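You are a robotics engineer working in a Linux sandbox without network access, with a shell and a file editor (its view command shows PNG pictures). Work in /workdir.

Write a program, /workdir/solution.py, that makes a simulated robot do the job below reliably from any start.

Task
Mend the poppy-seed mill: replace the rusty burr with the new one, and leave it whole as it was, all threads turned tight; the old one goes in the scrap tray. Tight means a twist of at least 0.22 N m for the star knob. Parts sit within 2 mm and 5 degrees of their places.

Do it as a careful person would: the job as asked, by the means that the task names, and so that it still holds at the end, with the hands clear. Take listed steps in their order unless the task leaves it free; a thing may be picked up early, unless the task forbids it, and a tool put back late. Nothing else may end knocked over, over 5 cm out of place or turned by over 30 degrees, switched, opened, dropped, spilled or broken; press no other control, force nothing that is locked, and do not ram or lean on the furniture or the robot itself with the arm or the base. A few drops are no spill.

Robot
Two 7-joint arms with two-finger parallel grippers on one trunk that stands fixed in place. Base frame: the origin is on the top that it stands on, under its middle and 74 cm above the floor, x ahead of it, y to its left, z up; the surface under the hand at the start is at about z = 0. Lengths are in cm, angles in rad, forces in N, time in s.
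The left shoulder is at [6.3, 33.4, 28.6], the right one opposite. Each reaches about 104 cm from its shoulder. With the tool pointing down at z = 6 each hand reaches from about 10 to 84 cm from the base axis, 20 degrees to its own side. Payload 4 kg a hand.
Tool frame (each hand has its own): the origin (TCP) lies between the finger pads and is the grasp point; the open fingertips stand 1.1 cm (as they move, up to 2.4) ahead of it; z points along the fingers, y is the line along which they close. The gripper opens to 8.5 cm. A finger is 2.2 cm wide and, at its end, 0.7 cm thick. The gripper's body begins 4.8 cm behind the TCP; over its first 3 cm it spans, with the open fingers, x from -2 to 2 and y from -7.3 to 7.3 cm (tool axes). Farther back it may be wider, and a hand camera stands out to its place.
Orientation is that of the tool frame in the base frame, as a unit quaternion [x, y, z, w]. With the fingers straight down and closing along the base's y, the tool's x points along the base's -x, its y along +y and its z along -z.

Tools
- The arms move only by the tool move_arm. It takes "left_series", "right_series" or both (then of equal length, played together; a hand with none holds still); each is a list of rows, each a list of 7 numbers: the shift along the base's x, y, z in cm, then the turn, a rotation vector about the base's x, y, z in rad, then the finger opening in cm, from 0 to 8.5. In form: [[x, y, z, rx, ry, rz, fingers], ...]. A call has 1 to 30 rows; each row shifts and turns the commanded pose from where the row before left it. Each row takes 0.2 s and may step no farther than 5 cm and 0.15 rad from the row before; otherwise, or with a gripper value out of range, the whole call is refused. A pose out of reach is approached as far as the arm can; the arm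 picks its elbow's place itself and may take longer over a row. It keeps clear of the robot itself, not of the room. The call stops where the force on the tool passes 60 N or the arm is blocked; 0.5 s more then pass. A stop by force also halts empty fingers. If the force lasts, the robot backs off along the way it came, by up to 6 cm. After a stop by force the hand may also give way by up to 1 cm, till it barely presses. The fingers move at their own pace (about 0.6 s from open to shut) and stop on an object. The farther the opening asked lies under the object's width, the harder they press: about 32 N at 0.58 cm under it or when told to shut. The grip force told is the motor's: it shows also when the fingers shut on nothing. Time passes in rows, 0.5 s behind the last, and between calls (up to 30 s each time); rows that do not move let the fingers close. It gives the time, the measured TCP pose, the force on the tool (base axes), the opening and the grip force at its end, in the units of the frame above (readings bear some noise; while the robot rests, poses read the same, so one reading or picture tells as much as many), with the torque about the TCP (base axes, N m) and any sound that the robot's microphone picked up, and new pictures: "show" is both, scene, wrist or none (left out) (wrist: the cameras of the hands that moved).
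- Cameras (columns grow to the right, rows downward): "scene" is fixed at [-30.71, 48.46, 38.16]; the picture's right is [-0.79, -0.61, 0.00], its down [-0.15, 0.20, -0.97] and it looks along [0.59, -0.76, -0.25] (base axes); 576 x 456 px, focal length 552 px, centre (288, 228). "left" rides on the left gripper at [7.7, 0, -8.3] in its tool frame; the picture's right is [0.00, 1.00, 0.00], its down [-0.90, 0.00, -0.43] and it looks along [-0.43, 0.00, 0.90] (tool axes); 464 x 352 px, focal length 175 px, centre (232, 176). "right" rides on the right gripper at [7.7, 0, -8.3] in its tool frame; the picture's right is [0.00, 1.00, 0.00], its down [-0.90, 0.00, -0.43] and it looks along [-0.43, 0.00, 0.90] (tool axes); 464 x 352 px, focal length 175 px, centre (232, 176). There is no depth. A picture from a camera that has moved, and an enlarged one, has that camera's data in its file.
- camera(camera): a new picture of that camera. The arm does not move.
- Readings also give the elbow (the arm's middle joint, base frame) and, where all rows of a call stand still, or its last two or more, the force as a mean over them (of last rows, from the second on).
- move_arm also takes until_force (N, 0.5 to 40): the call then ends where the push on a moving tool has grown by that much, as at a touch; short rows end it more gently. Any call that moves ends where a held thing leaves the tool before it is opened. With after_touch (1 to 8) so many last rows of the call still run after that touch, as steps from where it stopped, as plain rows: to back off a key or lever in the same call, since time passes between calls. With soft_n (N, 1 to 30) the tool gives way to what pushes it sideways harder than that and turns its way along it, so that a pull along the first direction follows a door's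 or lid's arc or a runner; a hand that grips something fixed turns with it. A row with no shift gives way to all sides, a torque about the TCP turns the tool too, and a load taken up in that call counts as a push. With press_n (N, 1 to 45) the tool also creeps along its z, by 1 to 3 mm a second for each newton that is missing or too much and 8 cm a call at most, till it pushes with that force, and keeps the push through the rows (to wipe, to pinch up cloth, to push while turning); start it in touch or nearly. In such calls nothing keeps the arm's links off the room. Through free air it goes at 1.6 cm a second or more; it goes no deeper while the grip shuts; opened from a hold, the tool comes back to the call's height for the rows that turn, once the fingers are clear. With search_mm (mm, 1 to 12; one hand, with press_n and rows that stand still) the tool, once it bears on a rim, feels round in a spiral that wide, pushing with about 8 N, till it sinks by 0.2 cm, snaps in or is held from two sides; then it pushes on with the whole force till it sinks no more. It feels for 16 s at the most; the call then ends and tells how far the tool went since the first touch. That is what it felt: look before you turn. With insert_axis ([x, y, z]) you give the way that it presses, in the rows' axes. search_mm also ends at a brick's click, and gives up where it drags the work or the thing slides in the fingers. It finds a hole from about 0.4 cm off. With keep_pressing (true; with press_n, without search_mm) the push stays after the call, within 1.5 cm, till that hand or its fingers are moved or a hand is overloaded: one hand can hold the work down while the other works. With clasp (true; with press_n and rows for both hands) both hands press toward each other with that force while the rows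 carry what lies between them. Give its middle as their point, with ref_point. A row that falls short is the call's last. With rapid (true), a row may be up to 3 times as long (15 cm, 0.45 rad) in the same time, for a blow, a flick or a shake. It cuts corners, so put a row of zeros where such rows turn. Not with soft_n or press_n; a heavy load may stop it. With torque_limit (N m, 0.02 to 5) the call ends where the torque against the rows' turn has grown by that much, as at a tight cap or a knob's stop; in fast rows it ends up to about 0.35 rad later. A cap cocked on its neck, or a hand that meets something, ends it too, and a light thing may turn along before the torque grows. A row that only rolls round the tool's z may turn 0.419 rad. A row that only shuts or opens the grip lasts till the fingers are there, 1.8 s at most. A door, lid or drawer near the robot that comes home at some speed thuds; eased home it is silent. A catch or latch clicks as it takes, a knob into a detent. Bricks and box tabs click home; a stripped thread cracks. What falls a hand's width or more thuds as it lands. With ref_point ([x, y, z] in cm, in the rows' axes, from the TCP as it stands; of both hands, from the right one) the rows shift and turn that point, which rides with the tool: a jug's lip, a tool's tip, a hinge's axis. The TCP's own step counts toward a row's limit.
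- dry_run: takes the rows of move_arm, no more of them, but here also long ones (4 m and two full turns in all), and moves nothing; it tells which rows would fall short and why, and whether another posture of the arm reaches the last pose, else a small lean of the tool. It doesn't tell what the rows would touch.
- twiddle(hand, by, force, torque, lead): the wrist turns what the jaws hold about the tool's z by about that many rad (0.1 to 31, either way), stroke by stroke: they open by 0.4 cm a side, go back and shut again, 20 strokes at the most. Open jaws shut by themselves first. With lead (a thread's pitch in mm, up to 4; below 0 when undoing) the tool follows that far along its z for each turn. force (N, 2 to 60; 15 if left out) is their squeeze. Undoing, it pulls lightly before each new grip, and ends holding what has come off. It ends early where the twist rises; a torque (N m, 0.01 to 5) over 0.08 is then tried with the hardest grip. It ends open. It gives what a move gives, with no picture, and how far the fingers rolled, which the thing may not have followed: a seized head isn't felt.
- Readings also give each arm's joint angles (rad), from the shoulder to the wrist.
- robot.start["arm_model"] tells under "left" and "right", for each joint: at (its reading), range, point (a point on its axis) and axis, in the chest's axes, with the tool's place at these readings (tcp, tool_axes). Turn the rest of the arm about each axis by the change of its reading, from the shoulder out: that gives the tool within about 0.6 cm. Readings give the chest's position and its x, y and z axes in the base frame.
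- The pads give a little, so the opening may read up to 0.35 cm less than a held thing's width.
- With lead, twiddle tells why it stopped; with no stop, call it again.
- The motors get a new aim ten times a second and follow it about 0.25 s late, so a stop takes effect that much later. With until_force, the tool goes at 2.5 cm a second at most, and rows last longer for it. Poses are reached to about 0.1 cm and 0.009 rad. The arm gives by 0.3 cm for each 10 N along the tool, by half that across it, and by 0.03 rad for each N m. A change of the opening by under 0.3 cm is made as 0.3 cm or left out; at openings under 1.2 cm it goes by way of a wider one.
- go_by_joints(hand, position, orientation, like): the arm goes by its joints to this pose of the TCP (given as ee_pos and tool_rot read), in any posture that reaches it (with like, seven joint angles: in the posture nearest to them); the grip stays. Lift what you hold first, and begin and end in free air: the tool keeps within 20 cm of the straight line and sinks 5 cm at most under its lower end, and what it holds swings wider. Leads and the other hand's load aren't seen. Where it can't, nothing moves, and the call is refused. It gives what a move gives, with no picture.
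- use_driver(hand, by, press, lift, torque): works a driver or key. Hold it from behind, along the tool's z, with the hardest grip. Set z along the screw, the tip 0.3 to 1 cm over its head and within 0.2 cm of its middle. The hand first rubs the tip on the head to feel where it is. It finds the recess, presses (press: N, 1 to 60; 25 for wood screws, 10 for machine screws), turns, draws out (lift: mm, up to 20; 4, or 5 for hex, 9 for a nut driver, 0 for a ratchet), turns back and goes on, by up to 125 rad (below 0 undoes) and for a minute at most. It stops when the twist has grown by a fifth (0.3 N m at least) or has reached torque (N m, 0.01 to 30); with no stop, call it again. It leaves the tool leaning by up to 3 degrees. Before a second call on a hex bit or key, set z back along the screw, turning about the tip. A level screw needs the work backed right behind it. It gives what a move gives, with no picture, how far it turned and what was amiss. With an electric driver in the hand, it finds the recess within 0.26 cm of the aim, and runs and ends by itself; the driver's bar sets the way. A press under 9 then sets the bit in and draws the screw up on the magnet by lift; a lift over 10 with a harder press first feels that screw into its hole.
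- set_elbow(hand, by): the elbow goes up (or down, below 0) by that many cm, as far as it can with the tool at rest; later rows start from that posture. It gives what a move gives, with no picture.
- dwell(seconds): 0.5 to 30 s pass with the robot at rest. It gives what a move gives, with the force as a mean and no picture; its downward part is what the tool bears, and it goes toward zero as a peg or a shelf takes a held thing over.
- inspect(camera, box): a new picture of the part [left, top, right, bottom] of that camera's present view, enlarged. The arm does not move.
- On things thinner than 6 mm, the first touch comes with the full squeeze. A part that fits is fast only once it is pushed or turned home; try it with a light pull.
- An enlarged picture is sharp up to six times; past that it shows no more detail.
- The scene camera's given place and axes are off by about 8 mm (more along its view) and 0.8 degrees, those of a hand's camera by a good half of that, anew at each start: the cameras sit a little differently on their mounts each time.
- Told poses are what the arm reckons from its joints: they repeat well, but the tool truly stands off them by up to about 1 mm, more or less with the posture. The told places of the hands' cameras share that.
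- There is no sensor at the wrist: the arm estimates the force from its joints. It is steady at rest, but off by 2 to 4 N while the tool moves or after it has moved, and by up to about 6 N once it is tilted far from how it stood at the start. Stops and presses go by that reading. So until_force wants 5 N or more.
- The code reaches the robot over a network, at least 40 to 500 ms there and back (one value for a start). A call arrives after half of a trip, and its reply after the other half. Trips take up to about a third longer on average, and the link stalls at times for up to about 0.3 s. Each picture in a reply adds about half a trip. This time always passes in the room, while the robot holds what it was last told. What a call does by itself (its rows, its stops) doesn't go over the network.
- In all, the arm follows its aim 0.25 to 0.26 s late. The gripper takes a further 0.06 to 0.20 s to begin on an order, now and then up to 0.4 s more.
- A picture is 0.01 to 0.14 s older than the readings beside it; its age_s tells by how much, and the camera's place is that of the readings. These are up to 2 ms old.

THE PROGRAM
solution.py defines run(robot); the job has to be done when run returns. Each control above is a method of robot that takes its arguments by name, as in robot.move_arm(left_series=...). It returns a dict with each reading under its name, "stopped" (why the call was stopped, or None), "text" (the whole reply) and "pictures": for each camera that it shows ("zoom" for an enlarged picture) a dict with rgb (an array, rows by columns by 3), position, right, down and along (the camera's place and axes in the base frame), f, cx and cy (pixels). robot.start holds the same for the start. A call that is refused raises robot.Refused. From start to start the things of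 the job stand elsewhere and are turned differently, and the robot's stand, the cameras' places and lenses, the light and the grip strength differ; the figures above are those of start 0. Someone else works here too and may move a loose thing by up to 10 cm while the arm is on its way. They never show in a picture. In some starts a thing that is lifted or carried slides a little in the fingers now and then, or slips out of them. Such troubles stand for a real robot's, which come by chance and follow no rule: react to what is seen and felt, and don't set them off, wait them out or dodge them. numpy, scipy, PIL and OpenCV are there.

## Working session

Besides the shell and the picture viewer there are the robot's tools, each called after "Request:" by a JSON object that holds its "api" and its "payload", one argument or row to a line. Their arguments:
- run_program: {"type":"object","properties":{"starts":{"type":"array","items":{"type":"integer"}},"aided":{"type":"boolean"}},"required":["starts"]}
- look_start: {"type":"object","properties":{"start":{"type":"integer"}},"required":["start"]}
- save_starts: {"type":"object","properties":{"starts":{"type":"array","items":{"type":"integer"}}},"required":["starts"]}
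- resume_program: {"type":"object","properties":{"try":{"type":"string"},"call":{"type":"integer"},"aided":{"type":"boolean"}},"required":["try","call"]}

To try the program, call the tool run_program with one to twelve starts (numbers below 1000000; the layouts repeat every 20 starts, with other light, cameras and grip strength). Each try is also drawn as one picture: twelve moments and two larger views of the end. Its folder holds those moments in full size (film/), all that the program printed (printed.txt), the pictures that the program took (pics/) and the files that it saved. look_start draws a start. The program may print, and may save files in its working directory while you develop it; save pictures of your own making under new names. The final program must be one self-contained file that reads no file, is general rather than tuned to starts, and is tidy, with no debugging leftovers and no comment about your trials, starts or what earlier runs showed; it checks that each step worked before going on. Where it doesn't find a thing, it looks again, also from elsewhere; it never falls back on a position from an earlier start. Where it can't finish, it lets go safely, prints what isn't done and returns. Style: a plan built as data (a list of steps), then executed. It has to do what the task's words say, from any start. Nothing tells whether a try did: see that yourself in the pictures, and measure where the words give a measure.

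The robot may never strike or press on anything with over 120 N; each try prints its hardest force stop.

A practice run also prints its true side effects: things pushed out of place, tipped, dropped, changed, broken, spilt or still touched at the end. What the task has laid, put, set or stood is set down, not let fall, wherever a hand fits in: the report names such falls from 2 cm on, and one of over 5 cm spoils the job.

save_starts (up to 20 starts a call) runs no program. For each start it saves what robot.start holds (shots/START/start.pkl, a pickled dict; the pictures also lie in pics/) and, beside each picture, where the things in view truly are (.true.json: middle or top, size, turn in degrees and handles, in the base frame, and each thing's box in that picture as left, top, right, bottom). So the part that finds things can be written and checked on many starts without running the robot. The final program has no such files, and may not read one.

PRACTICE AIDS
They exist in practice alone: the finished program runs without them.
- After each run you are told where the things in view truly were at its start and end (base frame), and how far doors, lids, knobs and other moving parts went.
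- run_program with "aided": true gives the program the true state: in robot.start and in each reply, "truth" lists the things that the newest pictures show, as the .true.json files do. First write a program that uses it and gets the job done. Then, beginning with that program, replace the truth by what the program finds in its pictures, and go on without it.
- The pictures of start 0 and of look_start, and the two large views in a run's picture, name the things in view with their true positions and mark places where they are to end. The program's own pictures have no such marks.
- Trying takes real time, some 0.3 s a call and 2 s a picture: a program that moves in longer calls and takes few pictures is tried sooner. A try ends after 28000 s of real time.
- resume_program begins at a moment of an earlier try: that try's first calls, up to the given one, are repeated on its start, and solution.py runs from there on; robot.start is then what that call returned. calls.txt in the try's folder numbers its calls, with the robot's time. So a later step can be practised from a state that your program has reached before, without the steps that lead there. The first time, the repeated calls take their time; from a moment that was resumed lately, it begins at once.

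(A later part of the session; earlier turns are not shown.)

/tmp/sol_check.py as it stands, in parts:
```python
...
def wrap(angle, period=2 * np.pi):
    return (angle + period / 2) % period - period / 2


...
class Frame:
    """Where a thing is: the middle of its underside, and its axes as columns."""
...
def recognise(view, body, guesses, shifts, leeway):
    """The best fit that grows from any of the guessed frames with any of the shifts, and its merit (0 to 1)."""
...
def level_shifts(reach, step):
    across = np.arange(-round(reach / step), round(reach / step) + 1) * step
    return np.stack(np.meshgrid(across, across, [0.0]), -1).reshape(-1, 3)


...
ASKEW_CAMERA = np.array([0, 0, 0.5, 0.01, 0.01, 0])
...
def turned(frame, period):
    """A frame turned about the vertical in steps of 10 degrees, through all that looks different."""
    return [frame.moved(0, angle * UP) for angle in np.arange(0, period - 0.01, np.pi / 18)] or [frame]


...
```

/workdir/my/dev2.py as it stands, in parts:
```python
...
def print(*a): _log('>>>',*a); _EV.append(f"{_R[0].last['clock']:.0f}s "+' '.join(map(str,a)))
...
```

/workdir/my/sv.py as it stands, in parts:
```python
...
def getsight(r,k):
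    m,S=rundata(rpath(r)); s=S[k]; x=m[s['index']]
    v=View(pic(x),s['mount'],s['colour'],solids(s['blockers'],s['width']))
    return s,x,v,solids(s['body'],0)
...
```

```bash
cd /workdir; cat my/src/41_models.py my/src/52_fit.py; cat my/build.sh; cat my/exp_tor.py
```

```text
def burr_shape(socket, cone, top):
    return Shape(
        sections=[(socket, [(0.45, 0.7), (0.45, 0.5), (0.94, 0.5), (0.94, 0), (1.0, 0.7)]),
                  (cone, [(1.0, 0.6), (0.94, 0), (2.8, 0), (2.8, 1.1), (1.3, 2.7), (0.45, 2.7), (0.45, 0.6)]),
                  (top, [(0.45, 2.6), (1.3, 2.6), (1.2, 2.8), (0.45, 2.8)])],
        edges=[ring(1.2, 2.8), ring(0.44, 2.8), ring(2.79, 1.1), ring(2.79, 0)],
        underside=[ring(0.94, 0), ring(0.44, 0.5)])


NEW_SHAPE, OLD_SHAPE = burr_shape("steel", "mirror", "grey"), burr_shape("rust", "rust", "rust")
MILL_SHAPE = Shape(
    sections=[("red", [(0, 2.0), (5.7, 2.0), (5.6, 2.7), (3.6, 3.1), (3.6, 4.7), (0, 4.7)]),
              ("mirror", [(0, 4.6), (5.0, 4.6), (5.79, 5.97), (5.46, 5.97), (4.9, 4.93), (0, 4.93)]),
              ("red", [(0, 4.9), (2.0, 4.9), (2.0, 7.2), (0, 7.2)]),
              ("mirror", [(0, 7.2), (0.4, 7.2), (0.4, 17.7), (0.3, 17.8), (0, 17.8)])],
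    blocks=[("wood", (-7.4, -7.4, 0.4), (7.4, 7.4, 1.7))],
    edges=[ring(5.79, 5.97), ring(5.46, 5.97), ring(4.9, 4.93), ring(2.0, 7.2), ring(0.3, 17.8),
           *square(7.47, 7.47, 1.7, 0.8)],
    period=np.pi / 2)
HOPPER_SHAPE = Shape(
    sections=[("red", [(2.9, 0), (3.58, 0), (3.58, 2.0), (2.3, 2.2), (1.8, 2.2), (2.9, 0)]),
              ("mirror", [(1.9, 2.2), (2.3, 2.2), (4.3, 5.15), (3.97, 5.15), (1.9, 2.2)]),
              ("red", [(0.45, 1.8), (1.0, 1.8), (1.0, 7.55), (0.45, 7.55)])],
    blocks=[("red", (0.9, -0.64, 5.5), (9.3, 0.64, 5.9)), ("wood", (7.6, -0.9, 5.9), (9.4, 0.9, 9.6))],
    edges=[ring(4.3, 5.15), ring(3.97, 5.15), ring(1.0, 7.5), ring(0.47, 7.52), ring(3.58, 0.2)],
    handle=[line((1.5, y, 5.85), (7, y, 5.85), 30) for y in (-0.66, 0.66)],
    underside=[ring(3.55, 0), ring(3.1, 0), ring(0.45, 1.8),
               *(line((4, y, 5.5), (9.2, y, 5.5), 30) for y in (-0.66, 0.66))],
    period=2 * np.pi)
COLLAR_SHAPE = Shape(
    sections=[("brass", [(0.45, 0), (1.3, 0), (1.3, 1.2), (0.45, 1.2)])],
    edges=[ring(1.3, 1.11), ring(0.45, 1.15), ring(1.3, 0.08), ring(0.45, 0.05)])
KNOB_SHAPE = Shape(
    sections=[("black", [(0.4, 0), (1.0, 0), (1.0, 1.0), (1.55, 1.1), (1.65, 1.3), (1.65, 1.7), (1.65, 2.2),
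                         (1.35, 2.5), (0, 2.5)])],
    edges=[ring(1.0, 0.05)],
    underside=[ring(0.4, 0)],
    handle=[ring(1.5, 2.5, 0.2), ring(1.79, 2.18, 0.23), ring(1.79, 1.3, 0.23)],
    period=np.pi / 3)
TRAY_SHAPE = Shape(
    blocks=[("grey", (-5.3, -4.6, 0), (5.3, 4.6, 0.4)),
            *(("grey", (x - 0.1, -4.0, 0), (x + 0.1, 4.0, 2.1)) for x in (-5.4, 5.4)),
            *(("grey", (-4.8, y - 0.1, 0), (4.8, y + 0.1, 2.1)) for y in (-4.65, 4.65))],
    edges=square(5.57, 4.82, 2.2, 1.1),
    period=np.pi)


def hand_shape(width):
    """The parts of a gripper that its camera sees, in the tool frame."""
    blocks = [("grey", (-2.4, -4.5, -7), (2.4, 4.5, -4.6))]
    for half, thick, back, short in ((1.25, 1.0, -1.8, -0.1), (1.5, 2.2, -3, 1.6), (2.2, 5.0, -6, 3.6)):
        front = tip_ahead(width) - short
        blocks += [("grey", (-half, width / 2 - 0.1, back), (half, width / 2 + thick, front)),
                   ("grey", (-half, -width / 2 - thick, back), (half, 0.1 - width / 2, front))]
    return Shape(blocks=blocks)


@dataclass(frozen=True, eq=False)
class Thing:
    name: str
    shape: Shape
    bulk: tuple          # balls (x, y, z, radius) that cover it
    patch: tuple         # what it looks like from afar: colour, height, radius
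    rests: tuple = ()    # how it may lie when it has toppled: tilt and spin, in degrees

    def balls(self, frame):
        return [(*frame.outer(ball[:3]), ball[3]) for ball in self.bulk]


@dataclass(frozen=True, eq=False)
class Part(Thing):
    seat: float = 0.0    # the height of its underside on the mill
    mouth: float = 0.0   # how far up in it the bore begins
    waist: tuple = ()    # where it is taken: height, width, and how far the fingertips reach below that
    belt: tuple = ()     # where it is taken when toppled: height, width, and the least angle of the fingers to its axis
    lean: float = 0.0    # of the hand, so that the spindle passes in front of the gripper's body
    keyed: float = 0.0   # where its heading on the mill matters: the least turn after which it looks the same


SPINDLE_TOP = 17.8
THREAD_PITCH = 1.25  # mm
TOOTH = np.pi / 9    # the turn from one tooth of a burr to the next; three make one side of its hexagon
BURR_LEAN = np.radians(41)
TRAY_FLOOR, BOARD_TOP, DISH_FLOOR = 0.4, 1.7, 4.9
BURR = dict(bulk=[(0, 0, 0.8, 2.6)], seat=7.2, waist=(0.55, 5.6, 0.85), belt=(0.55, 5.6, 0), lean=BURR_LEAN,
            keyed=TOOTH, rests=[(133, 0), (180, 0), (90, 0)])
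MILL = Thing("mill", MILL_SHAPE, patch=("wood", 1.7, 8.5),
             bulk=[(0, 0, -5.8, 7.5), *((x, y, -1.3, 3.0) for x in (-4.8, 4.8) for y in (-4.8, 4.8)),
                   (0, 0, 0.2, 5.8), (0, 0, 5.2, 2.0), (0, 0, 17.3, 0.5)])
TRAY = Thing("scrap tray", TRAY_SHAPE, patch=("grey", 1.0, 5.0),
             bulk=[(x, y, 1.6, 0.6) for wall in TRAY_SHAPE.edges for x, y, _ in wall[1::5]])
KNOB = Part("star knob", KNOB_SHAPE, [(0, 0, 1.0, 1.8)], ("black", 1.8, 1.6), seat=17.0, waist=(1.75, 3.4, 1.05),
            belt=(1.75, 3.4, 0), rests=[(tilt, spin) for tilt in (55, 90, 180) for spin in (0, 30)])
COLLAR = Part("brass collar", COLLAR_SHAPE, [(0, 0, 0.5, 1.3)], ("brass", 0.9, 1.3), seat=15.8,
              waist=(0.6, 2.6, 0.45), belt=(0.6, 2.6, 0), rests=[(90, 0)])
HOPPER = Part("hopper", HOPPER_SHAPE, [(0, 0, 3.0, 4.3), (5.5, 0, 5.2, 1.3), (8.5, 0, 8.0, 1.6)], ("red", 3.5, 4.3),
              seat=8.2, mouth=1.8, waist=(6.6, 1.9, 1.5), belt=(1.0, 7.1, 1.2), keyed=2 * np.pi,
              rests=[(43, 0), (82, -65), (82, 65), (144, -105), (144, 105)])
OLD_BURR = Part("rusty burr", OLD_SHAPE, patch=("rust", 1.6, 2.6), **BURR)
NEW_BURR = Part("new burr", NEW_SHAPE, patch=("grey", 2.2, 2.0), **BURR)

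# ---------------------------------------------------------------- fitting shapes to pictures
# A body is a list of (shape, frame) that stand together, the frames being relative to the body's.

ONLY_MIRRORS = 0.25  # the colour score of a body that shows no colour of its own


class Hidden(Trouble):
    """Too little of a thing shows in a picture."""


def placed(body, frame):
    return [(shape, frame.times(own)) for shape, own in body]


class Match:
    """The edges found in a view near where a body's edges should show."""

    WORTH = 25  # how many independent measurements they count as

    def __init__(self, view, body, frame, spread):
        points, self.normals, self.shares = view.contour(placed(body, frame))
        if len(points) < 20:
            raise Hidden("too little of it shows")
        self.view, self.points = view, frame.inner(points)
        pixels, scale = view.pixels(points), view.scale(points)
        spread = max(spread * np.median(scale), 1.2)
        self.offsets, self.clear = view.edges_near(pixels, self.normals, spread)
        self.found = pixels + self.offsets[:, None] * self.normals
        self.noise = np.hypot(0.4, 0.025 * scale)
        self.outlier = np.maximum(0.6 * spread, self.noise)

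    def misfits(self, frame):
        gaps = ((self.view.pixels(frame.outer(self.points)) - self.found) * self.normals).sum(1)
        weights = np.sqrt(self.clear * self.WORTH * self.shares)
        return np.arctan(gaps / self.outlier) * self.outlier / self.noise * weights

    @property
    def quality(self):
        return self.shares @ (self.clear * np.exp(-0.5 * (self.offsets / (2 * self.noise)) ** 2))


def refine(view, body, start, leeway, expected=None, spread=0.3):
    """The frame near `start` at which the body's edges fit best, and how well (0 to 1).

    `leeway` tells how far it may plausibly be from the expected frame: along and about the base's axes.
    """
    expected, leeway, about = expected or start, np.maximum(leeway, 1e-5), body[0][0].middle * UP
    change = np.concatenate([start.outer(about) - expected.outer(about),
                             Rotation.from_matrix(start.axes @ expected.axes.T).as_rotvec()]) / leeway

    def frame_of(change):
        return expected.moved(*np.split(change * leeway, 2), about)

    for share in (1, 0.6, 0.4, 0.3, 0.3):
        try:
            match = Match(view, body, frame_of(change), spread * share)
        except Hidden:
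            return start, 0.0
        change = least_squares(lambda c: np.concatenate([match.misfits(frame_of(c)), c]), change, max_nfev=8).x
    return frame_of(change), match.quality


def colour_score(view, body, frame, shifts):
    """The share of the body's surface that shows its own colour, for each shift of its frame."""
    solids = placed(body, frame)
    points = np.concatenate([own.outer(shape.skin) for shape, own in solids])
    names = np.concatenate([shape.colours for shape, _ in solids])
    mirrors = ["mirror"] if frame.tilt < np.pi / 2 else ["mirror", "grey"]  # turned down, it mirrors the table
    every = np.flatnonzero(~np.isin(names, mirrors))[::2 * len(solids)]
    shown = every[view.shows(points[every], solids)]
    if len(shown) == 0:
        return np.full(len(shifts), ONLY_MIRRORS)
    return sum(view.colour_at(name, points[shown][names[shown] == name] + shifts[:, None]).sum(1)
               for name in set(names[shown])) / len(shown)


def edge_score(view, body, frame, shifts, blur):
    """How well the body's edges run along the picture's, for each shift of its frame."""
    points, normals, shares = view.contour(placed(body, frame))
    if len(points) < 20:
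        return np.zeros(len(shifts))
    grain = cv2.GaussianBlur(view.grain, (0, 0), max(blur * np.median(view.scale(points)), 0.5))
    twice = np.column_stack([normals[:, 0] ** 2 - normals[:, 1] ** 2, 2 * normals[:, 0] * normals[:, 1]])
    pixels = view.pixels(points + shifts[:, None])
    return ((view.sample(grain, pixels) * twice).sum(2) * view.covers(pixels)) @ shares


def recognise(view, body, guesses, shifts, leeway):
    """The best fit that grows from any of the guessed frames with any of the shifts, and its merit (0 to 1)."""
    scores = np.array([edge_score(view, body, guess, shifts, 0.06) + 0.3 * colour_score(view, body, guess, shifts)
                       for guess in guesses])
    fits = []
    for _ in range(3 + len(guesses) // 30):
        guess, shift = np.unravel_index(scores.argmax(), scores.shape)
        scores[guess, np.linalg.norm(shifts - shifts[shift], axis=1) < 0.3] = -1
        frame, quality = refine(view, body, guesses[guess].moved(shifts[shift]), leeway, spread=0.15)
        fits.append((frame, quality * min(1.0, 0.3 + 1.4 * colour_score(view, body, frame, np.zeros((1, 3)))[0])))
    return max(fits, key=itemgetter(1))


def turned_to_teeth(view, frame):
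    """A burr's frame, turned so that its x axis points to a tooth as the ripple of its rim shows them."""
    angles = np.radians(np.arange(360))
    outward = np.array([flat(angle) for angle in angles])
    rim = frame.outer(2.79 * outward + 1.1 * UP)
    steps = view.pixels(rim + outward @ frame.axes.T) - view.pixels(rim)
    offsets, clear = view.edges_near(view.pixels(rim), unit(steps), 3)
    ripple = offsets / np.linalg.norm(steps, axis=1)
    ripple = np.clip(ripple - ndimage.median_filter(ripple, 41, mode="wrap"), -0.04, 0.04) * clear * view.shows(rim)
    phase = np.angle(ripple @ np.exp(2j * np.pi * angles / TOOTH))
    return frame.times(Frame.at((0, 0, 0), phase / (2 * np.pi) * TOOTH))


def standing_out(view, body, frame):
    """How plainly a body lies in sight (0 to 1): unhidden, and with bare table or known things round its outline."""
    points, eye = np.concatenate([own.outer(shape.skin) for shape, own in placed(body, frame)]), view.camera.place
    shadow = eye + (points - eye) * eye[2] / np.maximum(eye[2] - points[:, 2:], 1.0)
    outward = np.array([flat(angle) for angle in np.arange(48) * np.pi / 24])
    band = (shadow.mean(0) + outward * (((shadow - shadow.mean(0)) @ outward.T).max(0)[:, None] + 0.5)) * (1, 1, 0)
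    hidden = view.covers(view.pixels(band)) & ~view.shows(band)
    bare = np.where(hidden, 0.6, view.colour_at("table", band[None])[0]).mean()
    return min(1.0, 1.5 * bare) * min(1.0, 1.5 * view.shows(points[::4]).mean())


def likely_places(view, thing, near=None):
    """Places where a patch of a thing's colour lies with table around it, the likeliest first."""
    colour, height, radius = thing.patch
    step = min(radius / 4, 0.5)
    grid = np.meshgrid(np.arange(-10, 80, step), np.arange(-70, 70, step), [height], indexing="ij")
    cells = np.stack(grid, -1)[:, :, 0]
    apart = np.linalg.norm(level_shifts(1.7 * radius + 2, step), axis=1)
    apart = apart.reshape(int(np.sqrt(len(apart))), -1)

    def share(name, area):
        return cv2.filter2D(view.colour_at(name, cells).astype(np.float32), -1, area / area.sum(),
                            borderType=cv2.BORDER_CONSTANT)

    around = (apart > 1.4 * radius + 1) & (apart < 1.7 * radius + 2)
    scores = (share(colour, apart < radius) - 0.7 * share(colour, around)) * (0.15 + share("table", around))
    if near is not None:
        scores *= 1 + np.exp(-(np.linalg.norm(cells[..., :2] - near.place[:2], axis=-1) / 15) ** 2)
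    peaks = np.argwhere((scores == ndimage.maximum_filter(scores, int(3 * radius / step))) & (scores > 0.05))
    return [cells[i, j] * (1, 1, 0) for i, j in sorted(peaks, key=lambda peak: -scores[tuple(peak)])]


def level_shifts(reach, step):
    across = np.arange(-round(reach / step), round(reach / step) + 1) * step
    return np.stack(np.meshgrid(across, across, [0.0]), -1).reshape(-1, 3)


def calibrate(views, body, frames):
    """The mount of a hand's camera that makes several views of one upright body agree."""
    leeway = np.array([0.5] * 3 + [0.01] * 3 + [1.0, 1.0, 0.1] + [0.05] * (3 * len(views)))
    start = Frame.at(np.mean([frame.place for frame in frames], 0) * (1, 1, 0), frames[0].heading)

    def frames_of(change):
        change = change * leeway
        for view in views:
            view.remount(change[:6])
        return [start.moved(sway + (*change[6:8], 0), UP * change[8]) for sway in change[9:].reshape(-1, 3)]

    def misfits(change):
        return np.concatenate([match.misfits(frame) for match, frame in zip(matches, frames_of(change))] + [change])

    change = np.zeros(len(leeway))
    for spread in (0.1, 0.1, 0.06):
        matches = [Match(view, body, frame, spread) for view, frame in zip(views, frames)]
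        for match in matches:
            match.outlier = match.outlier * (1 if change.any() else 10)
        change = least_squares(misfits, change, max_nfev=10).x
        frames = frames_of(change)
    return change[:6] * leeway[:6], min(Match(view, body, frame, 0.06).quality for view, frame in zip(views, frames))
#!/bin/bash
# build.sh [extra files...] : sources + extras -> solution.py
cd /workdir; cat my/src/*.py "$@" > solution.py; cp solution.py /tmp/sol_check.py; cd /tmp && python3 -c "import sol_check" && echo built


# ================= dev: drop torture
_rng=[None]; _NT=2
def _torture(self,part):
    R=_R[0]
    if _rng[0] is None: _rng[0]=np.random.default_rng(int(R.start['pictures']['left']['rgb'].sum()))
    rng=_rng[0]; toppled_n=0
    for k in range(5):
        if toppled_n>=_NT: break
        try:
            self.take(part,self.over_table); arm=self.arm
            self.crew.go(arm,[self.over_table(part,self.bench.own_frame(part))]); self.crew.free_height=0
            lean=arm.pose[4]; p=arm.pose.copy(); p[4]=lean-rng.uniform(1.2,1.5) if lean>0.3 else rng.uniform(0.7,1.4); p[2]+=rng.uniform(3,8)
            arm.follow([raised(arm.pose,p[2]-arm.pose[2]),p]); w=arm.width+1.5
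            arm.note(arm.robot.move_arm(**{arm.name+'_series':[[0,0,0,0,0,0,w]]*2})); arm.aim=arm.tool; arm.set_fingers(0)
        except self.mishaps as e: _log('setup trouble',e)
        self.free_hand(); t0=R.last['clock']; n0=len(_EV)
        ok=_co(self,Step('T',Job.set_aside,(part,)))
        ev=[e.split(' ',1)[1] for e in _EV[n0:]]; del _EV[n0:]
        tilts=[e.split()[-1] for e in ev if 'found' in e and 'tilt' in e]
        t=R.truth.get(_TN[part][0],{})
        if not ok or tilts[:1]!=['0']:
            toppled_n+=1
            print('OK' if ok else 'FAIL',part.name,f"{R.last['clock']-t0:.0f}s tilts {'>'.join(tilts)} true {t.get('tilt',0)} mishaps {sum('T:' in e for e in ev)}",'' if ok else ev[-1][-40:])
        if not ok: break
PLAN[1:]=[Step('nb',_torture,(NEW_BURR,)),PLAN[1],Step('kn',_torture,(KNOB,)),PLAN[2],Step('co',_torture,(COLLAR,)),PLAN[3],Step('ho',_torture,(HOPPER,)),PLAN[-1]]
_put=Bench.put
def _p(self,thing,frame,carrier=None):
    was=self.knows(thing); _put(self,thing,frame,carrier)
    if not was and isinstance(thing,Part) and thing in self.last_seen: print('  found',thing.name,np.round(frame.place).tolist(),'tilt',round(np.degrees(frame.tilt)))
Bench.put=_p
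```

```bash
cd /workdir; cat my/dev2.py; cat my/sv.py; cat my/ed.py; ls my; ls runs | sed 's/_start.*//' | uniq -c | tail -12; df -h /workdir | tail -1; nproc
```

```text
# ================= dev wrapper
import pickle as _pk, builtins as _bi, time as _time, traceback as _tb
_LOG=open('log.txt','w'); _EV=[]; _S=[]; _R=[None]
def _log(*a): _bi.print(*a,file=_LOG,flush=True)
def print(*a): _log('>>>',*a); _EV.append(f"{_R[0].last['clock']:.0f}s "+' '.join(map(str,a)))
_TN={MILL:('poppy-seed mill base',17.8),NEW_BURR:('new burr',2.8),OLD_BURR:('rusty burr',2.8),HOPPER:('hopper with crank',9.6),COLLAR:('brass collar',1.2),KNOB:('star knob',2.5),TRAY:('scrap tray',2.2)}
_SN={t.shape:t.name for t in _TN}
class Logged:
    def __init__(s,r):
        s._r=r; s.start=r.start; s.Refused=r.Refused; s.truth={}; s.meta=[]; s.tag=''; s.n=0; s._t(r.start); s.last=r.start
    def _t(s,rep):
        for t in rep.get('truth',[]) or []: s.truth[t['name']]=t
    def __getattr__(s,k):
        f=getattr(s._r,k)
        def g(**kw):
            try: rep=f(**kw)
            except s.Refused as e: _log('REFUSED',k,e); raise
            s._t(rep); s.n+=1
            if 'left_ee_pos' in rep: s.last=rep
            for name,p in rep.get('pictures',{}).items():
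                p['index']=len(s.meta)
                s.meta.append(dict(tag=s.tag,n=s.n,cam=kw.get('camera'),truth={t['name']:t for t in rep.get('truth',[]) or []},known=dict(s.truth),c={a:b for a,b in p.items() if a!='rgb'},read={a:b for a,b in s.last.items() if a.startswith(('left','right'))}))
            if k not in('camera','inspect','dry_run'):
                h=kw.get('hand') or ('left' if 'left_series' in kw else 'right')
                o={a:(np.round(b,2).tolist() if a!='hand' and not isinstance(b,str) else b) for a,b in kw.items() if 'series' not in a and a not in('hand','orientation','like','insert_axis')}
                ex={a:b for a,b in rep.items() if not(a.startswith(('left','right','chest','stopped')) or a in('clock','text','truth','pictures'))}
                ps=pose_of(np.zeros(3),Rotation.from_quat(rep[h+'_tool_rot']).as_matrix())
                _log(f"  #{s.n} {rep['clock']} {k[:4]} {h[0]} {o or ''} -> {rep[h+'_ee_pos']} h{np.degrees(ps[3]):.0f} l{np.degrees(ps[4]):.0f} F{rep[h+'_ft_force']} Tz{rep[h+'_ft_torque'][2]} w{rep[h+'_gripper_width']}/{rep[h+'_finger_force']:.0f} q{np.round(rep[h+'_joint angles'],1).tolist()} {(rep['stopped'] or '')[:110]} {ex or ''}")
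            return rep
        return g
_view=Eye.view
def _v(self,picture,subjects):
    v=_view(self,picture,subjects); v.index=picture.get('index'); v.width=self.arm.width; return v
Eye.view=_v
_sight=Eye.sight
def _s(self,view,thing,guesses,shifts,leeway,carrier=None):
    t0=_time.process_time(); r=_sight(self,view,thing,guesses,shifts,leeway,carrier); name,ht=_TN[thing]
    t=_R[0].meta[view.index]['truth'].get(name); err=None; txt=''
    if t:
        y=np.radians(t['yaw']); c=np.array(t['centre'],float)
        if t.get('tilt',0)<15:
            err=r.frame.place-(c-[0,0,ht/2]-(2.62*flat(y) if thing is HOPPER else 0))
            txt=f"err {np.round(err,2).tolist()}"+(f" yaw {np.degrees(wrap(r.frame.heading-y,thing.shape.period)):.1f}" if thing.shape.period else f" teeth {np.degrees(wrap(r.frame.heading-y,TOOTH)):.1f}" if 'burr' in name else '')
        else: txt=f"TRUE {t['centre']} tilt {t['tilt']} yaw {t['yaw']}"
    pl=lambda so:[(_SN.get(sh,'hand'),f.place,f.axes) for sh,f in so]
    _S.append(dict(index=view.index,thing=thing.name,guesses=[(g.place,g.axes) for g in guesses],shifts=shifts,leeway=leeway,body=pl(self.bench.body(thing)),blockers=pl(view.blockers),width=view.width,mount=self.mount,colour=self.table_colour,cal=self.calibrated,
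        carrier='hand' if carrier is self.arm else 'mill' if carrier else 'loose',merit=r.merit,frame=(r.frame.place,r.frame.axes),err=err,truth=t,step=_R[0].tag))
    _log(f"    S{len(_S)-1} p{view.index} {thing.name} {_S[-1]['carrier']} g{len(guesses)} merit {r.merit:.2f} at {np.round(r.frame.place,2).tolist()} tilt {np.degrees(r.frame.tilt):.1f} {txt} {_time.process_time()-t0:.1f}s")
    return r
Eye.sight=_s
_cal=Eye.calibrate
def _c(self,s): _cal(self,s); _log('CAL',self.arm.name,len(s),np.round(self.mount[:3],2),np.round(np.degrees(self.mount[3:]),2))
Eye.calibrate=_c
_route=Crew.route
def _r(self,arm,planner,stops):
    t0=_time.process_time(); r=_route(self,arm,planner,stops)
    _log('    route',arm.name[0],len(stops),r and (round(r.cost,2),np.round(r.way[-1],1).tolist(),'cruise',round(r.way[0,2]),bool(r.fresh_start)),f'{_time.process_time()-t0:.1f}s'); return r
Crew.route=_r
_co=Job.carry_out
def _carry(self,step):
    _R[0].tag=step.words; _R[0].job=self; _log('=====',step.words); return _co(self,step)
Job.carry_out=_carry
_run=run
def run(robot):
    r=_R[0]=Logged(robot)
    try: _run(r)
    except Exception: print('CRASH',_tb.format_exc()[-900:])
    finally:
        _pk.dump(r.meta,open('meta.pkl','wb')); _pk.dump(_S,open('sights.pkl','wb')); np.save('tops.npy',r.job.bench.tops)
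        _bi.print('\n'.join(e[:200] if 'CRASH' not in e else e for e in [e for e in _EV if "injected" not in e][-22:]))
_near=Eye.sight_near
def _n(self,thing,place):
    r=_near(self,thing,place); _log(f"    NEAR {thing.name} {np.round(place[:2],1).tolist()} -> {r.merit:.2f}"+(f" {np.round(r.frame.place,1).tolist()} tilt {np.degrees(r.frame.tilt):.0f}" if r.frame else '')); return r
Eye.sight_near=_n
"""sight viewer/replayer: python3 my/sv.py out.png cols run:k ..."""
import sys,glob,pickle,os,functools
sys.path.insert(0,'/workdir/my'); from data import load,pic
_src=''.join(open(f).read() for f in sorted(glob.glob('/workdir/my/src/*.py')))
_fn='/tmp/all_%d.py'%os.getpid(); open(_fn,'w').write(_src); exec(compile(_src,_fn,'exec'))
from PIL import Image
TH={t.name:t for t in(MILL,TRAY,KNOB,COLLAR,HOPPER,OLD_BURR,NEW_BURR)}
@functools.cache
def rundata(r): return load(r),pickle.load(open(r+'/sights.pkl','rb'))
def rpath(r): return r if '/' in r else sorted(glob.glob(f'/workdir/runs/*_start{r}' if '_' not in r else f"/workdir/runs/{r.split('_')[0]}_start{r.split('_')[1]}"))[-1]
def solids(l,width): return [(hand_shape(width) if n=='hand' else TH[n].shape,Frame(p,a)) for n,p,a in l]
def getsight(r,k):
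    m,S=rundata(rpath(r)); s=S[k]; x=m[s['index']]
    v=View(pic(x),s['mount'],s['colour'],solids(s['blockers'],s['width']))
    return s,x,v,solids(s['body'],0)
def draw(view,so,col=(0,255,0),img=None,k=1):
    if img is None: img=np.clip(view.smooth,0,255).astype(np.uint8).copy()
    p=view.contour(so)[0]
    for u in view.pixels(p): cv2.circle(img,tuple(np.round(u*16).astype(int).tolist()),14,col,-1,cv2.LINE_AA,4)
    return img
def grid(imgs,out,cols=4):
    h=max(i.shape[0] for i in imgs); w=max(i.shape[1] for i in imgs); rows=(len(imgs)+cols-1)//cols
    W=np.zeros((rows*h,cols*w,3),np.uint8)
    for k,i in enumerate(imgs): W[k//cols*h:k//cols*h+i.shape[0],k%cols*w:k%cols*w+i.shape[1]]=i
    Image.fromarray(W).save(out)
def label(img,t): cv2.putText(img,t,(4,16),0,0.5,(255,255,0),1,cv2.LINE_AA); return img
if __name__=='__main__':
    ims=[]
    for a in sys.argv[3:]:
        r,k=a.split(':'); s,x,v,body=getsight(r,int(k))
        ims.append(label(draw(v,placed(body,Frame(*s['frame']))),f"{a} {s['thing']} {s['merit']:.2f} {np.round(s['frame'][0],1)}"))
    grid(ims,sys.argv[1],int(sys.argv[2]))
def sub(f,a,b):
    import glob
    p=glob.glob('/workdir/my/src/'+f+'*')[0]; s=open(p).read(); assert s.count(a)==1,(f,a,s.count(a)); open(p,'w').write(s.replace(a,b))
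def between(f,a,b,new):
    import glob
    p=glob.glob('/workdir/my/src/'+f+'*')[0]; s=open(p).read(); assert s.count(a)==1,(f,a,s.count(a)); i=s.index(a); j=s.index(b,i+len(a)) if b else len(s)
    open(p,'w').write(s[:i]+new+s[j:])
a.png
aided_job.py
b.png
build.sh
data.py
dev.py
dev2.py
ed.py
ev.py
exp_drop.py
exp_side.py
exp_slip.py
exp_tor.py
exp_tor2.py
exp_tq.py
fake.py
kin_test.py
lg.sh
mk.sh
mont.py
near.py
old
ov.py
plan_test.py
runs
scenes0.png
scenes1.png
src
st.py
summ.py
sv.py
t_cal.py
t_cnt.py
t_col.py
t_collar.py
t_model.py
t_nw.py
t_prop.py
t_ratio.py
t_re.py
t_teeth.py
t_top.py
t_up.py
tops.py
vt.py
xlib.py
      2 015
      6 016
     12 017
     12 018
     12 019
      8 020
     12 021
      8 022
      8 023
      6 024
     12 025
     12 026
/dev/vda        252G  5.7G   76G   8% /
2
```

```bash
cd /workdir; cat > my/t_crank.py <<'E'
import glob,re
for r in sorted(glob.glob('runs/019_*')+glob.glob('runs/023_*')+glob.glob('runs/018_*')):
    try: L=open(r+'/log.txt').read().split('\n')
    except Exception: continue
    step='';out=[]
    for l in L:
        if l.startswith('====='): step=l[6:]
        m=re.match(r'\s+S(\d+) p\d+ (hopper|mill) (\w+) g\d+ merit ([\d.]+).* yaw (-?[\d.]+) ',l)
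        if m and 'TRUE' not in l and (step.startswith('set the hopper') or step.startswith('find') and m[2]=='hopper'):
            out.append(f"{m[2][0]}{m[3][0]}{m[1]}:{m[5]}")
    print(r[5:],' '.join(out[:6]))
E
python3 my/t_crank.py
```

```text
018_start302 hm35:-0.0 ml50:0.4 hm51:0.3 hh52:-0.1 hl53:-0.0
018_start303 hm35:-0.1 ml50:0.2 hm51:-0.2 hh52:-0.1 hl53:0.2
018_start304 hm27:0.1 ml42:-0.6 hm43:0.3 hh44:0.0 hl45:0.3
018_start308 hm27:0.8 ml42:0.2 hm43:0.0 hh44:0.0 hl45:-0.0
018_start309 hm31:0.0 ml46:-0.1 hm47:-0.3 hh48:-0.1 hl49:0.0
018_start310 hm31:0.6 ml46:0.1 hm47:0.0 hh48:0.2 hl49:-0.2
018_start311 hm35:0.4 ml50:-0.3 hm51:-0.2 hh52:-0.3 hl53:-0.4
018_start312 hm27:0.3 ml42:-0.1 hm43:0.1 hh44:-0.2 hl45:0.3
018_start313 hm35:0.7 ml50:0.1 hm51:0.3 hh52:-0.1 hl53:0.0
018_start317 hm29:0.3 ml44:0.1 hm45:-0.5 hh46:-0.3 hl47:0.1
018_start318 hm35:-0.1 ml50:0.3 hm51:-0.1 hh52:0.0 hl53:0.1
018_start319 hm31:-0.4 ml46:0.3 hm47:0.2 hh48:-0.1 hl49:0.1
019_start310 hm33:0.6 ml48:0.1 hm49:0.2 hh50:0.1 hl51:0.2
019_start317 hm29:0.3 ml44:0.1 hm45:0.0 hh46:-0.1 hl47:-0.1
019_start400 hm35:0.8 ml50:0.4 hm51:0.2 hh52:0.7 hl53:0.8
019_start401 hm33:1.5 ml48:0.4 hm49:0.2 hh50:-0.2 hl51:0.8
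019_start405 hm29:-0.4 ml44:0.4 hm45:0.0 hh46:0.3 hl47:0.3
019_start406 hm33:1.7 ml48:34.6 hm49:0.2 hh50:0.4 hl51:0.0
019_start407 hm33:1.1 ml48:-0.2 hm49:-0.5 hh50:-0.3 hl51:-0.3
019_start411 hm25:1.0 ml40:27.1 hm41:0.0 hh42:0.1 hl43:0.3
019_start412 hm27:-0.1 ml42:-0.3 hm43:-0.7 hh44:0.0 hl45:-0.1
019_start414 hm27:-0.1 ml42:19.9 hm43:-0.1 hh44:-0.4 hl45:0.1
019_start415 hm35:-3.0 ml50:-0.4 hm51:-3.1 hh52:0.0 hl53:0.1
019_start416 hm35:0.3 ml50:-0.0 hm51:-0.2 hh52:-0.0 hl53:-0.2
023_start701 hm37:0.9 ml557:0.4 hm558:0.1 hh559:-0.4 hl560:0.4
023_start704 hm21:0.1 ml519:-0.6 hm520:0.1 hh521:0.0 hl522:0.5
023_start706 hm31:0.1 ml879:0.6 hm880:0.5 hh881:-0.2 hl882:-0.1
023_start708 hm25:0.3 ml403:-0.1 hm404:-0.4 hh405:-0.0 hl406:0.4
023_start710 hm33:1.7 ml542:-0.1 hm543:-0.0 hh544:0.0 hl545:-0.0
023_start712 hm29:-1.1 ml753:-0.4 hm754:0.5 hh755:0.1 hl756:0.3
023_start714 hm33:0.1 ml237:0.3 hm238:0.3 hh239:-0.0 hl240:0.9
023_start715 hm35:-0.1 ml826:-0.6 hm827:-0.5 hh828:-0.5 hh829:-0.8 hl830:-0.3
```

```bash
cd /workdir; for r in 406 411 414; do echo $r; grep -E "^    S[0-9]+ p[0-9]+ mill " runs/019_start$r/log.txt | sed -E 's/^ +(S[0-9]+) p[0-9]+ mill loose (g[0-9]+) merit ([0-9.]+).* yaw (-?[0-9.]+) .*/\1:\2:\3:\4/' | tr '\n' ' '; echo; done
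```

```text
406
S0:g9:0.51:-7.8 S1:g9:0.58:-2.5 S2:g9:0.78:0.4 S3:g9:0.78:31.7 S4:g9:0.76:0.7 S5:g9:0.76:0.7 S32:g1:0.66:32.4 S35:g1:0.71:32.4 S36:g1:0.74:32.6 S37:g1:0.74:33.2 S38:g1:0.62:33.3 S39:g1:0.64:31.8 S40:g1:0.75:34.2 S44:g1:0.71:35.3 S48:g1:0.72:34.6 S52:g1:0.75:34.5 S60:g1:0.32:37.9 S61:g9:0.93:0.3 S62:g9:0.93:0.3 S63:g9:0.16:30.4 S64:g9:0.17:28.0 S65:g9:0.17:35.2 S66:g9:0.17:35.2 S71:g1:0.65:35.7 S76:g1:0.70:35.9 S79:g1:0.68:35.8 S89:g1:0.60:34.8 S92:g1:0.71:33.7 S97:g1:0.68:35.5 S99:g1:0.65:33.1 S101:g1:0.69:33.5 S103:g1:0.64:31.8 
411
S0:g9:0.79:30.2 S1:g9:0.79:30.2 S2:g9:0.79:0.3 S3:g9:0.79:0.3 S24:g1:0.68:30.3 S27:g1:0.77:31.4 S28:g1:0.77:30.6 S29:g1:0.76:31.0 S30:g1:0.73:31.8 S31:g1:0.71:30.0 S32:g1:0.76:30.3 S36:g1:0.76:27.5 S40:g1:0.74:27.1 S44:g1:0.78:29.7 S52:g1:0.36:30.1 S53:g9:0.51:-4.9 S54:g9:0.55:1.1 S59:g1:0.69:25.8 S69:g1:0.70:25.2 S72:g1:0.69:25.2 S77:g1:0.75:24.4 S80:g1:0.74:24.7 S85:g1:0.73:24.4 S87:g1:0.74:23.3 S89:g1:0.76:23.7 S91:g1:0.66:23.3 
414
S0:g9:0.76:0.2 S1:g9:0.76:28.8 S2:g9:0.73:-0.1 S3:g9:0.73:-0.1 S4:g9:0.18:-12.2 S5:g9:0.19:-7.5 S26:g1:0.67:28.6 S29:g1:0.73:27.3 S30:g1:0.76:26.3 S31:g1:0.76:27.3 S32:g1:0.61:27.8 S33:g1:0.61:27.3 S34:g1:0.75:25.7 S38:g1:0.74:23.7 S42:g1:0.74:19.9 S46:g1:0.77:21.0 S54:g1:0.43:18.2 S55:g9:0.16:-2.4 S56:g9:0.16:-2.2 S57:g9:0.93:-0.2 S58:g9:0.94:-0.2 S63:g1:0.65:18.9 S68:g1:0.69:23.0 S71:g1:0.66:19.9 S76:g1:0.69:15.9 S79:g1:0.72:14.5 S84:g1:0.72:13.1 S86:g1:0.66:16.0 S88:g1:0.69:17.9 S90:g1:0.66:14.7 
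```

```bash
cd /workdir; python3 my/sv.py my/a.png 3 019_406:48 019_411:40 019_414:42 019_415:35 019_415:51 019_415:52
```

```text
(no output)
```

View /workdir/my/a.png

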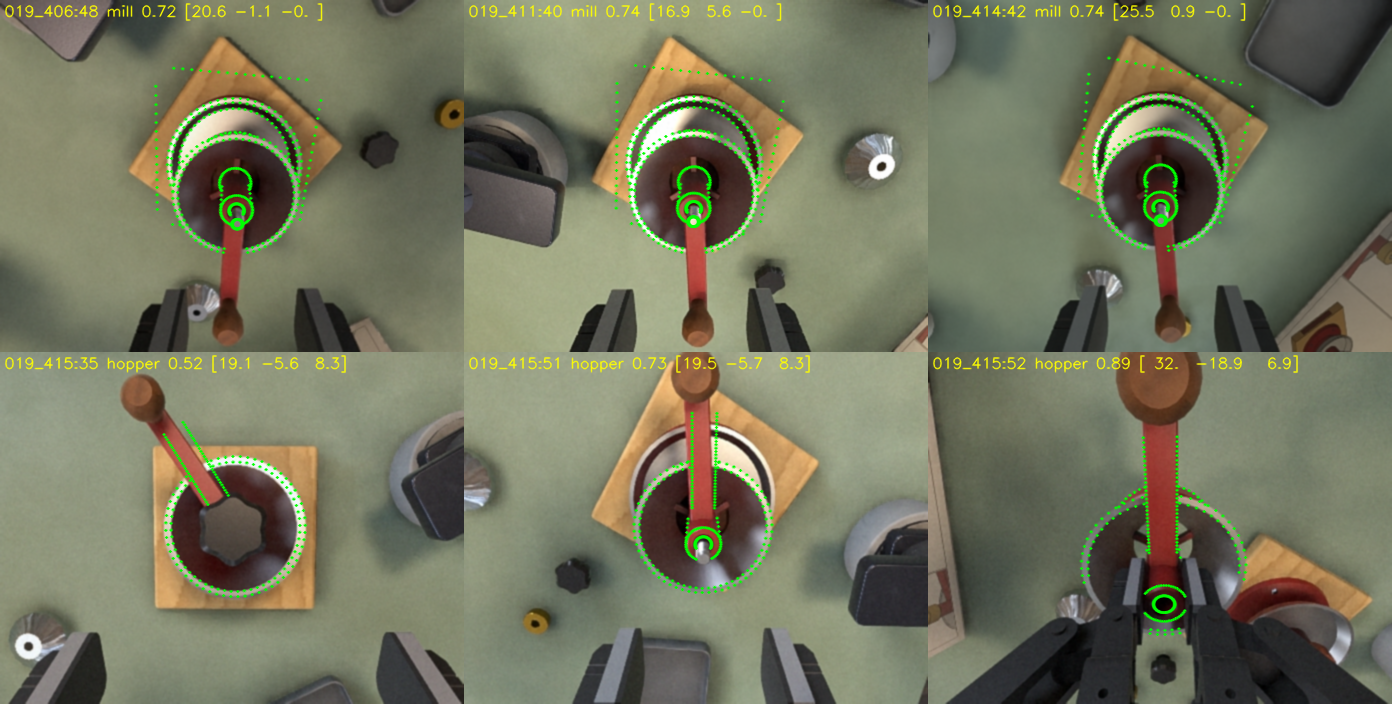

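```bash
cd /workdir; cat > my/t_millyaw.py <<'E'
import glob,re,numpy as np
for g in ('020','022','023','024'):
    for r in sorted(glob.glob(f'runs/{g}_*')):
        try: L=open(r+'/log.txt').read().split('\n')
        except Exception: continue
        y=[(float(m[2]),float(m[3])) for l in L if (m:=re.match(r'\s+S(\d+) p\d+ mill loose g1 merit ([\d.]+).* yaw (-?[\d.]+) ',l))]
        y=np.array(y)
        if len(y): print(r[5:],len(y),'max',np.abs(y[y[:,0]>0.55,1]).max(),end=' | ')
E
python3 my/t_millyaw.py; echo; cat > /tmp/t.py <<'E'
import sys; sys.path.insert(0,'/workdir/my')
from sv import *
for r,ks in (('019_406',(0,1,2,3,32,48)),('019_411',(0,1,2,24,40)),('019_414',(0,1,26,42))):
    for k in ks:
        s,x,v,body=getsight(r,k); y=np.radians(s['truth']['yaw'])
        g=[Frame(*q) for q in s['guesses']]
        f,m=recognise(v,body,g,s['shifts'],s['leeway']+(0 if s['cal'] else ASKEW_CAMERA))
        f2,m2=recognise(v,body,turned(f,np.pi/2),level_shifts(.2,.1),s['leeway']+(0 if s['cal'] else ASKEW_CAMERA))
        print(r,k,len(g),f"{m:.2f} {np.degrees(wrap(f.heading-y,np.pi/2)):.1f} | {m2:.2f} {np.degrees(wrap(f2.heading-y,np.pi/2)):.1f}")
E
python3 /tmp/t.py
```

```text
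020_start502 9 max 0.5 | 020_start503 11 max 0.4 | 020_start504 10 max 0.6 | 020_start508 7 max 0.6 | 020_start509 12 max 0.9 | 020_start513 12 max 0.3 | 020_start518 14 max 0.6 | 020_start519 10 max 0.6 | 022_start700 9 max 0.4 | 022_start702 14 max 0.5 | 022_start703 16 max 0.3 | 022_start705 14 max 1.0 | 022_start707 9 max 0.5 | 022_start709 14 max 0.8 | 022_start713 9 max 0.6 | 022_start716 14 max 0.3 | 023_start701 9 max 0.4 | 023_start704 9 max 0.9 | 023_start706 14 max 0.7 | 023_start708 14 max 0.5 | 023_start710 9 max 0.7 | 023_start712 14 max 0.5 | 023_start714 14 max 1.2 | 023_start715 9 max 0.6 | 024_start701 11 max 0.6 | 024_start704 11 max 1.1 | 024_start706 6 max 0.7 | 024_start710 6 max 0.6 | 024_start712 6 max 0.5 | 024_start715 6 max 0.5 | 
019_406 0 9 0.51 -7.8 | 0.61 -4.5
019_406 1 9 0.58 -2.5 | 0.58 -2.5
019_406 2 9 0.86 0.4 | 0.86 0.4
019_406 3 9 0.86 0.4 | 0.86 0.4
019_406 32 1 0.64 32.8 | 0.80 0.6
019_406 48 1 0.72 34.6 | 0.85 0.5
019_411 0 9 0.87 0.1 | 0.87 0.1
019_411 1 9 0.87 0.1 | 0.87 0.1
019_411 2 9 0.82 0.3 | 0.82 0.3
019_411 24 1 0.64 30.4 | 0.82 0.2
019_411 40 1 0.74 27.1 | 0.86 -0.1
019_414 0 9 0.85 0.2 | 0.85 0.3
019_414 1 9 0.85 0.2 | 0.85 0.2
019_414 26 1 0.64 23.7 | 0.82 -0.0
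019_414 42 1 0.74 19.9 | 0.87 -0.1
```

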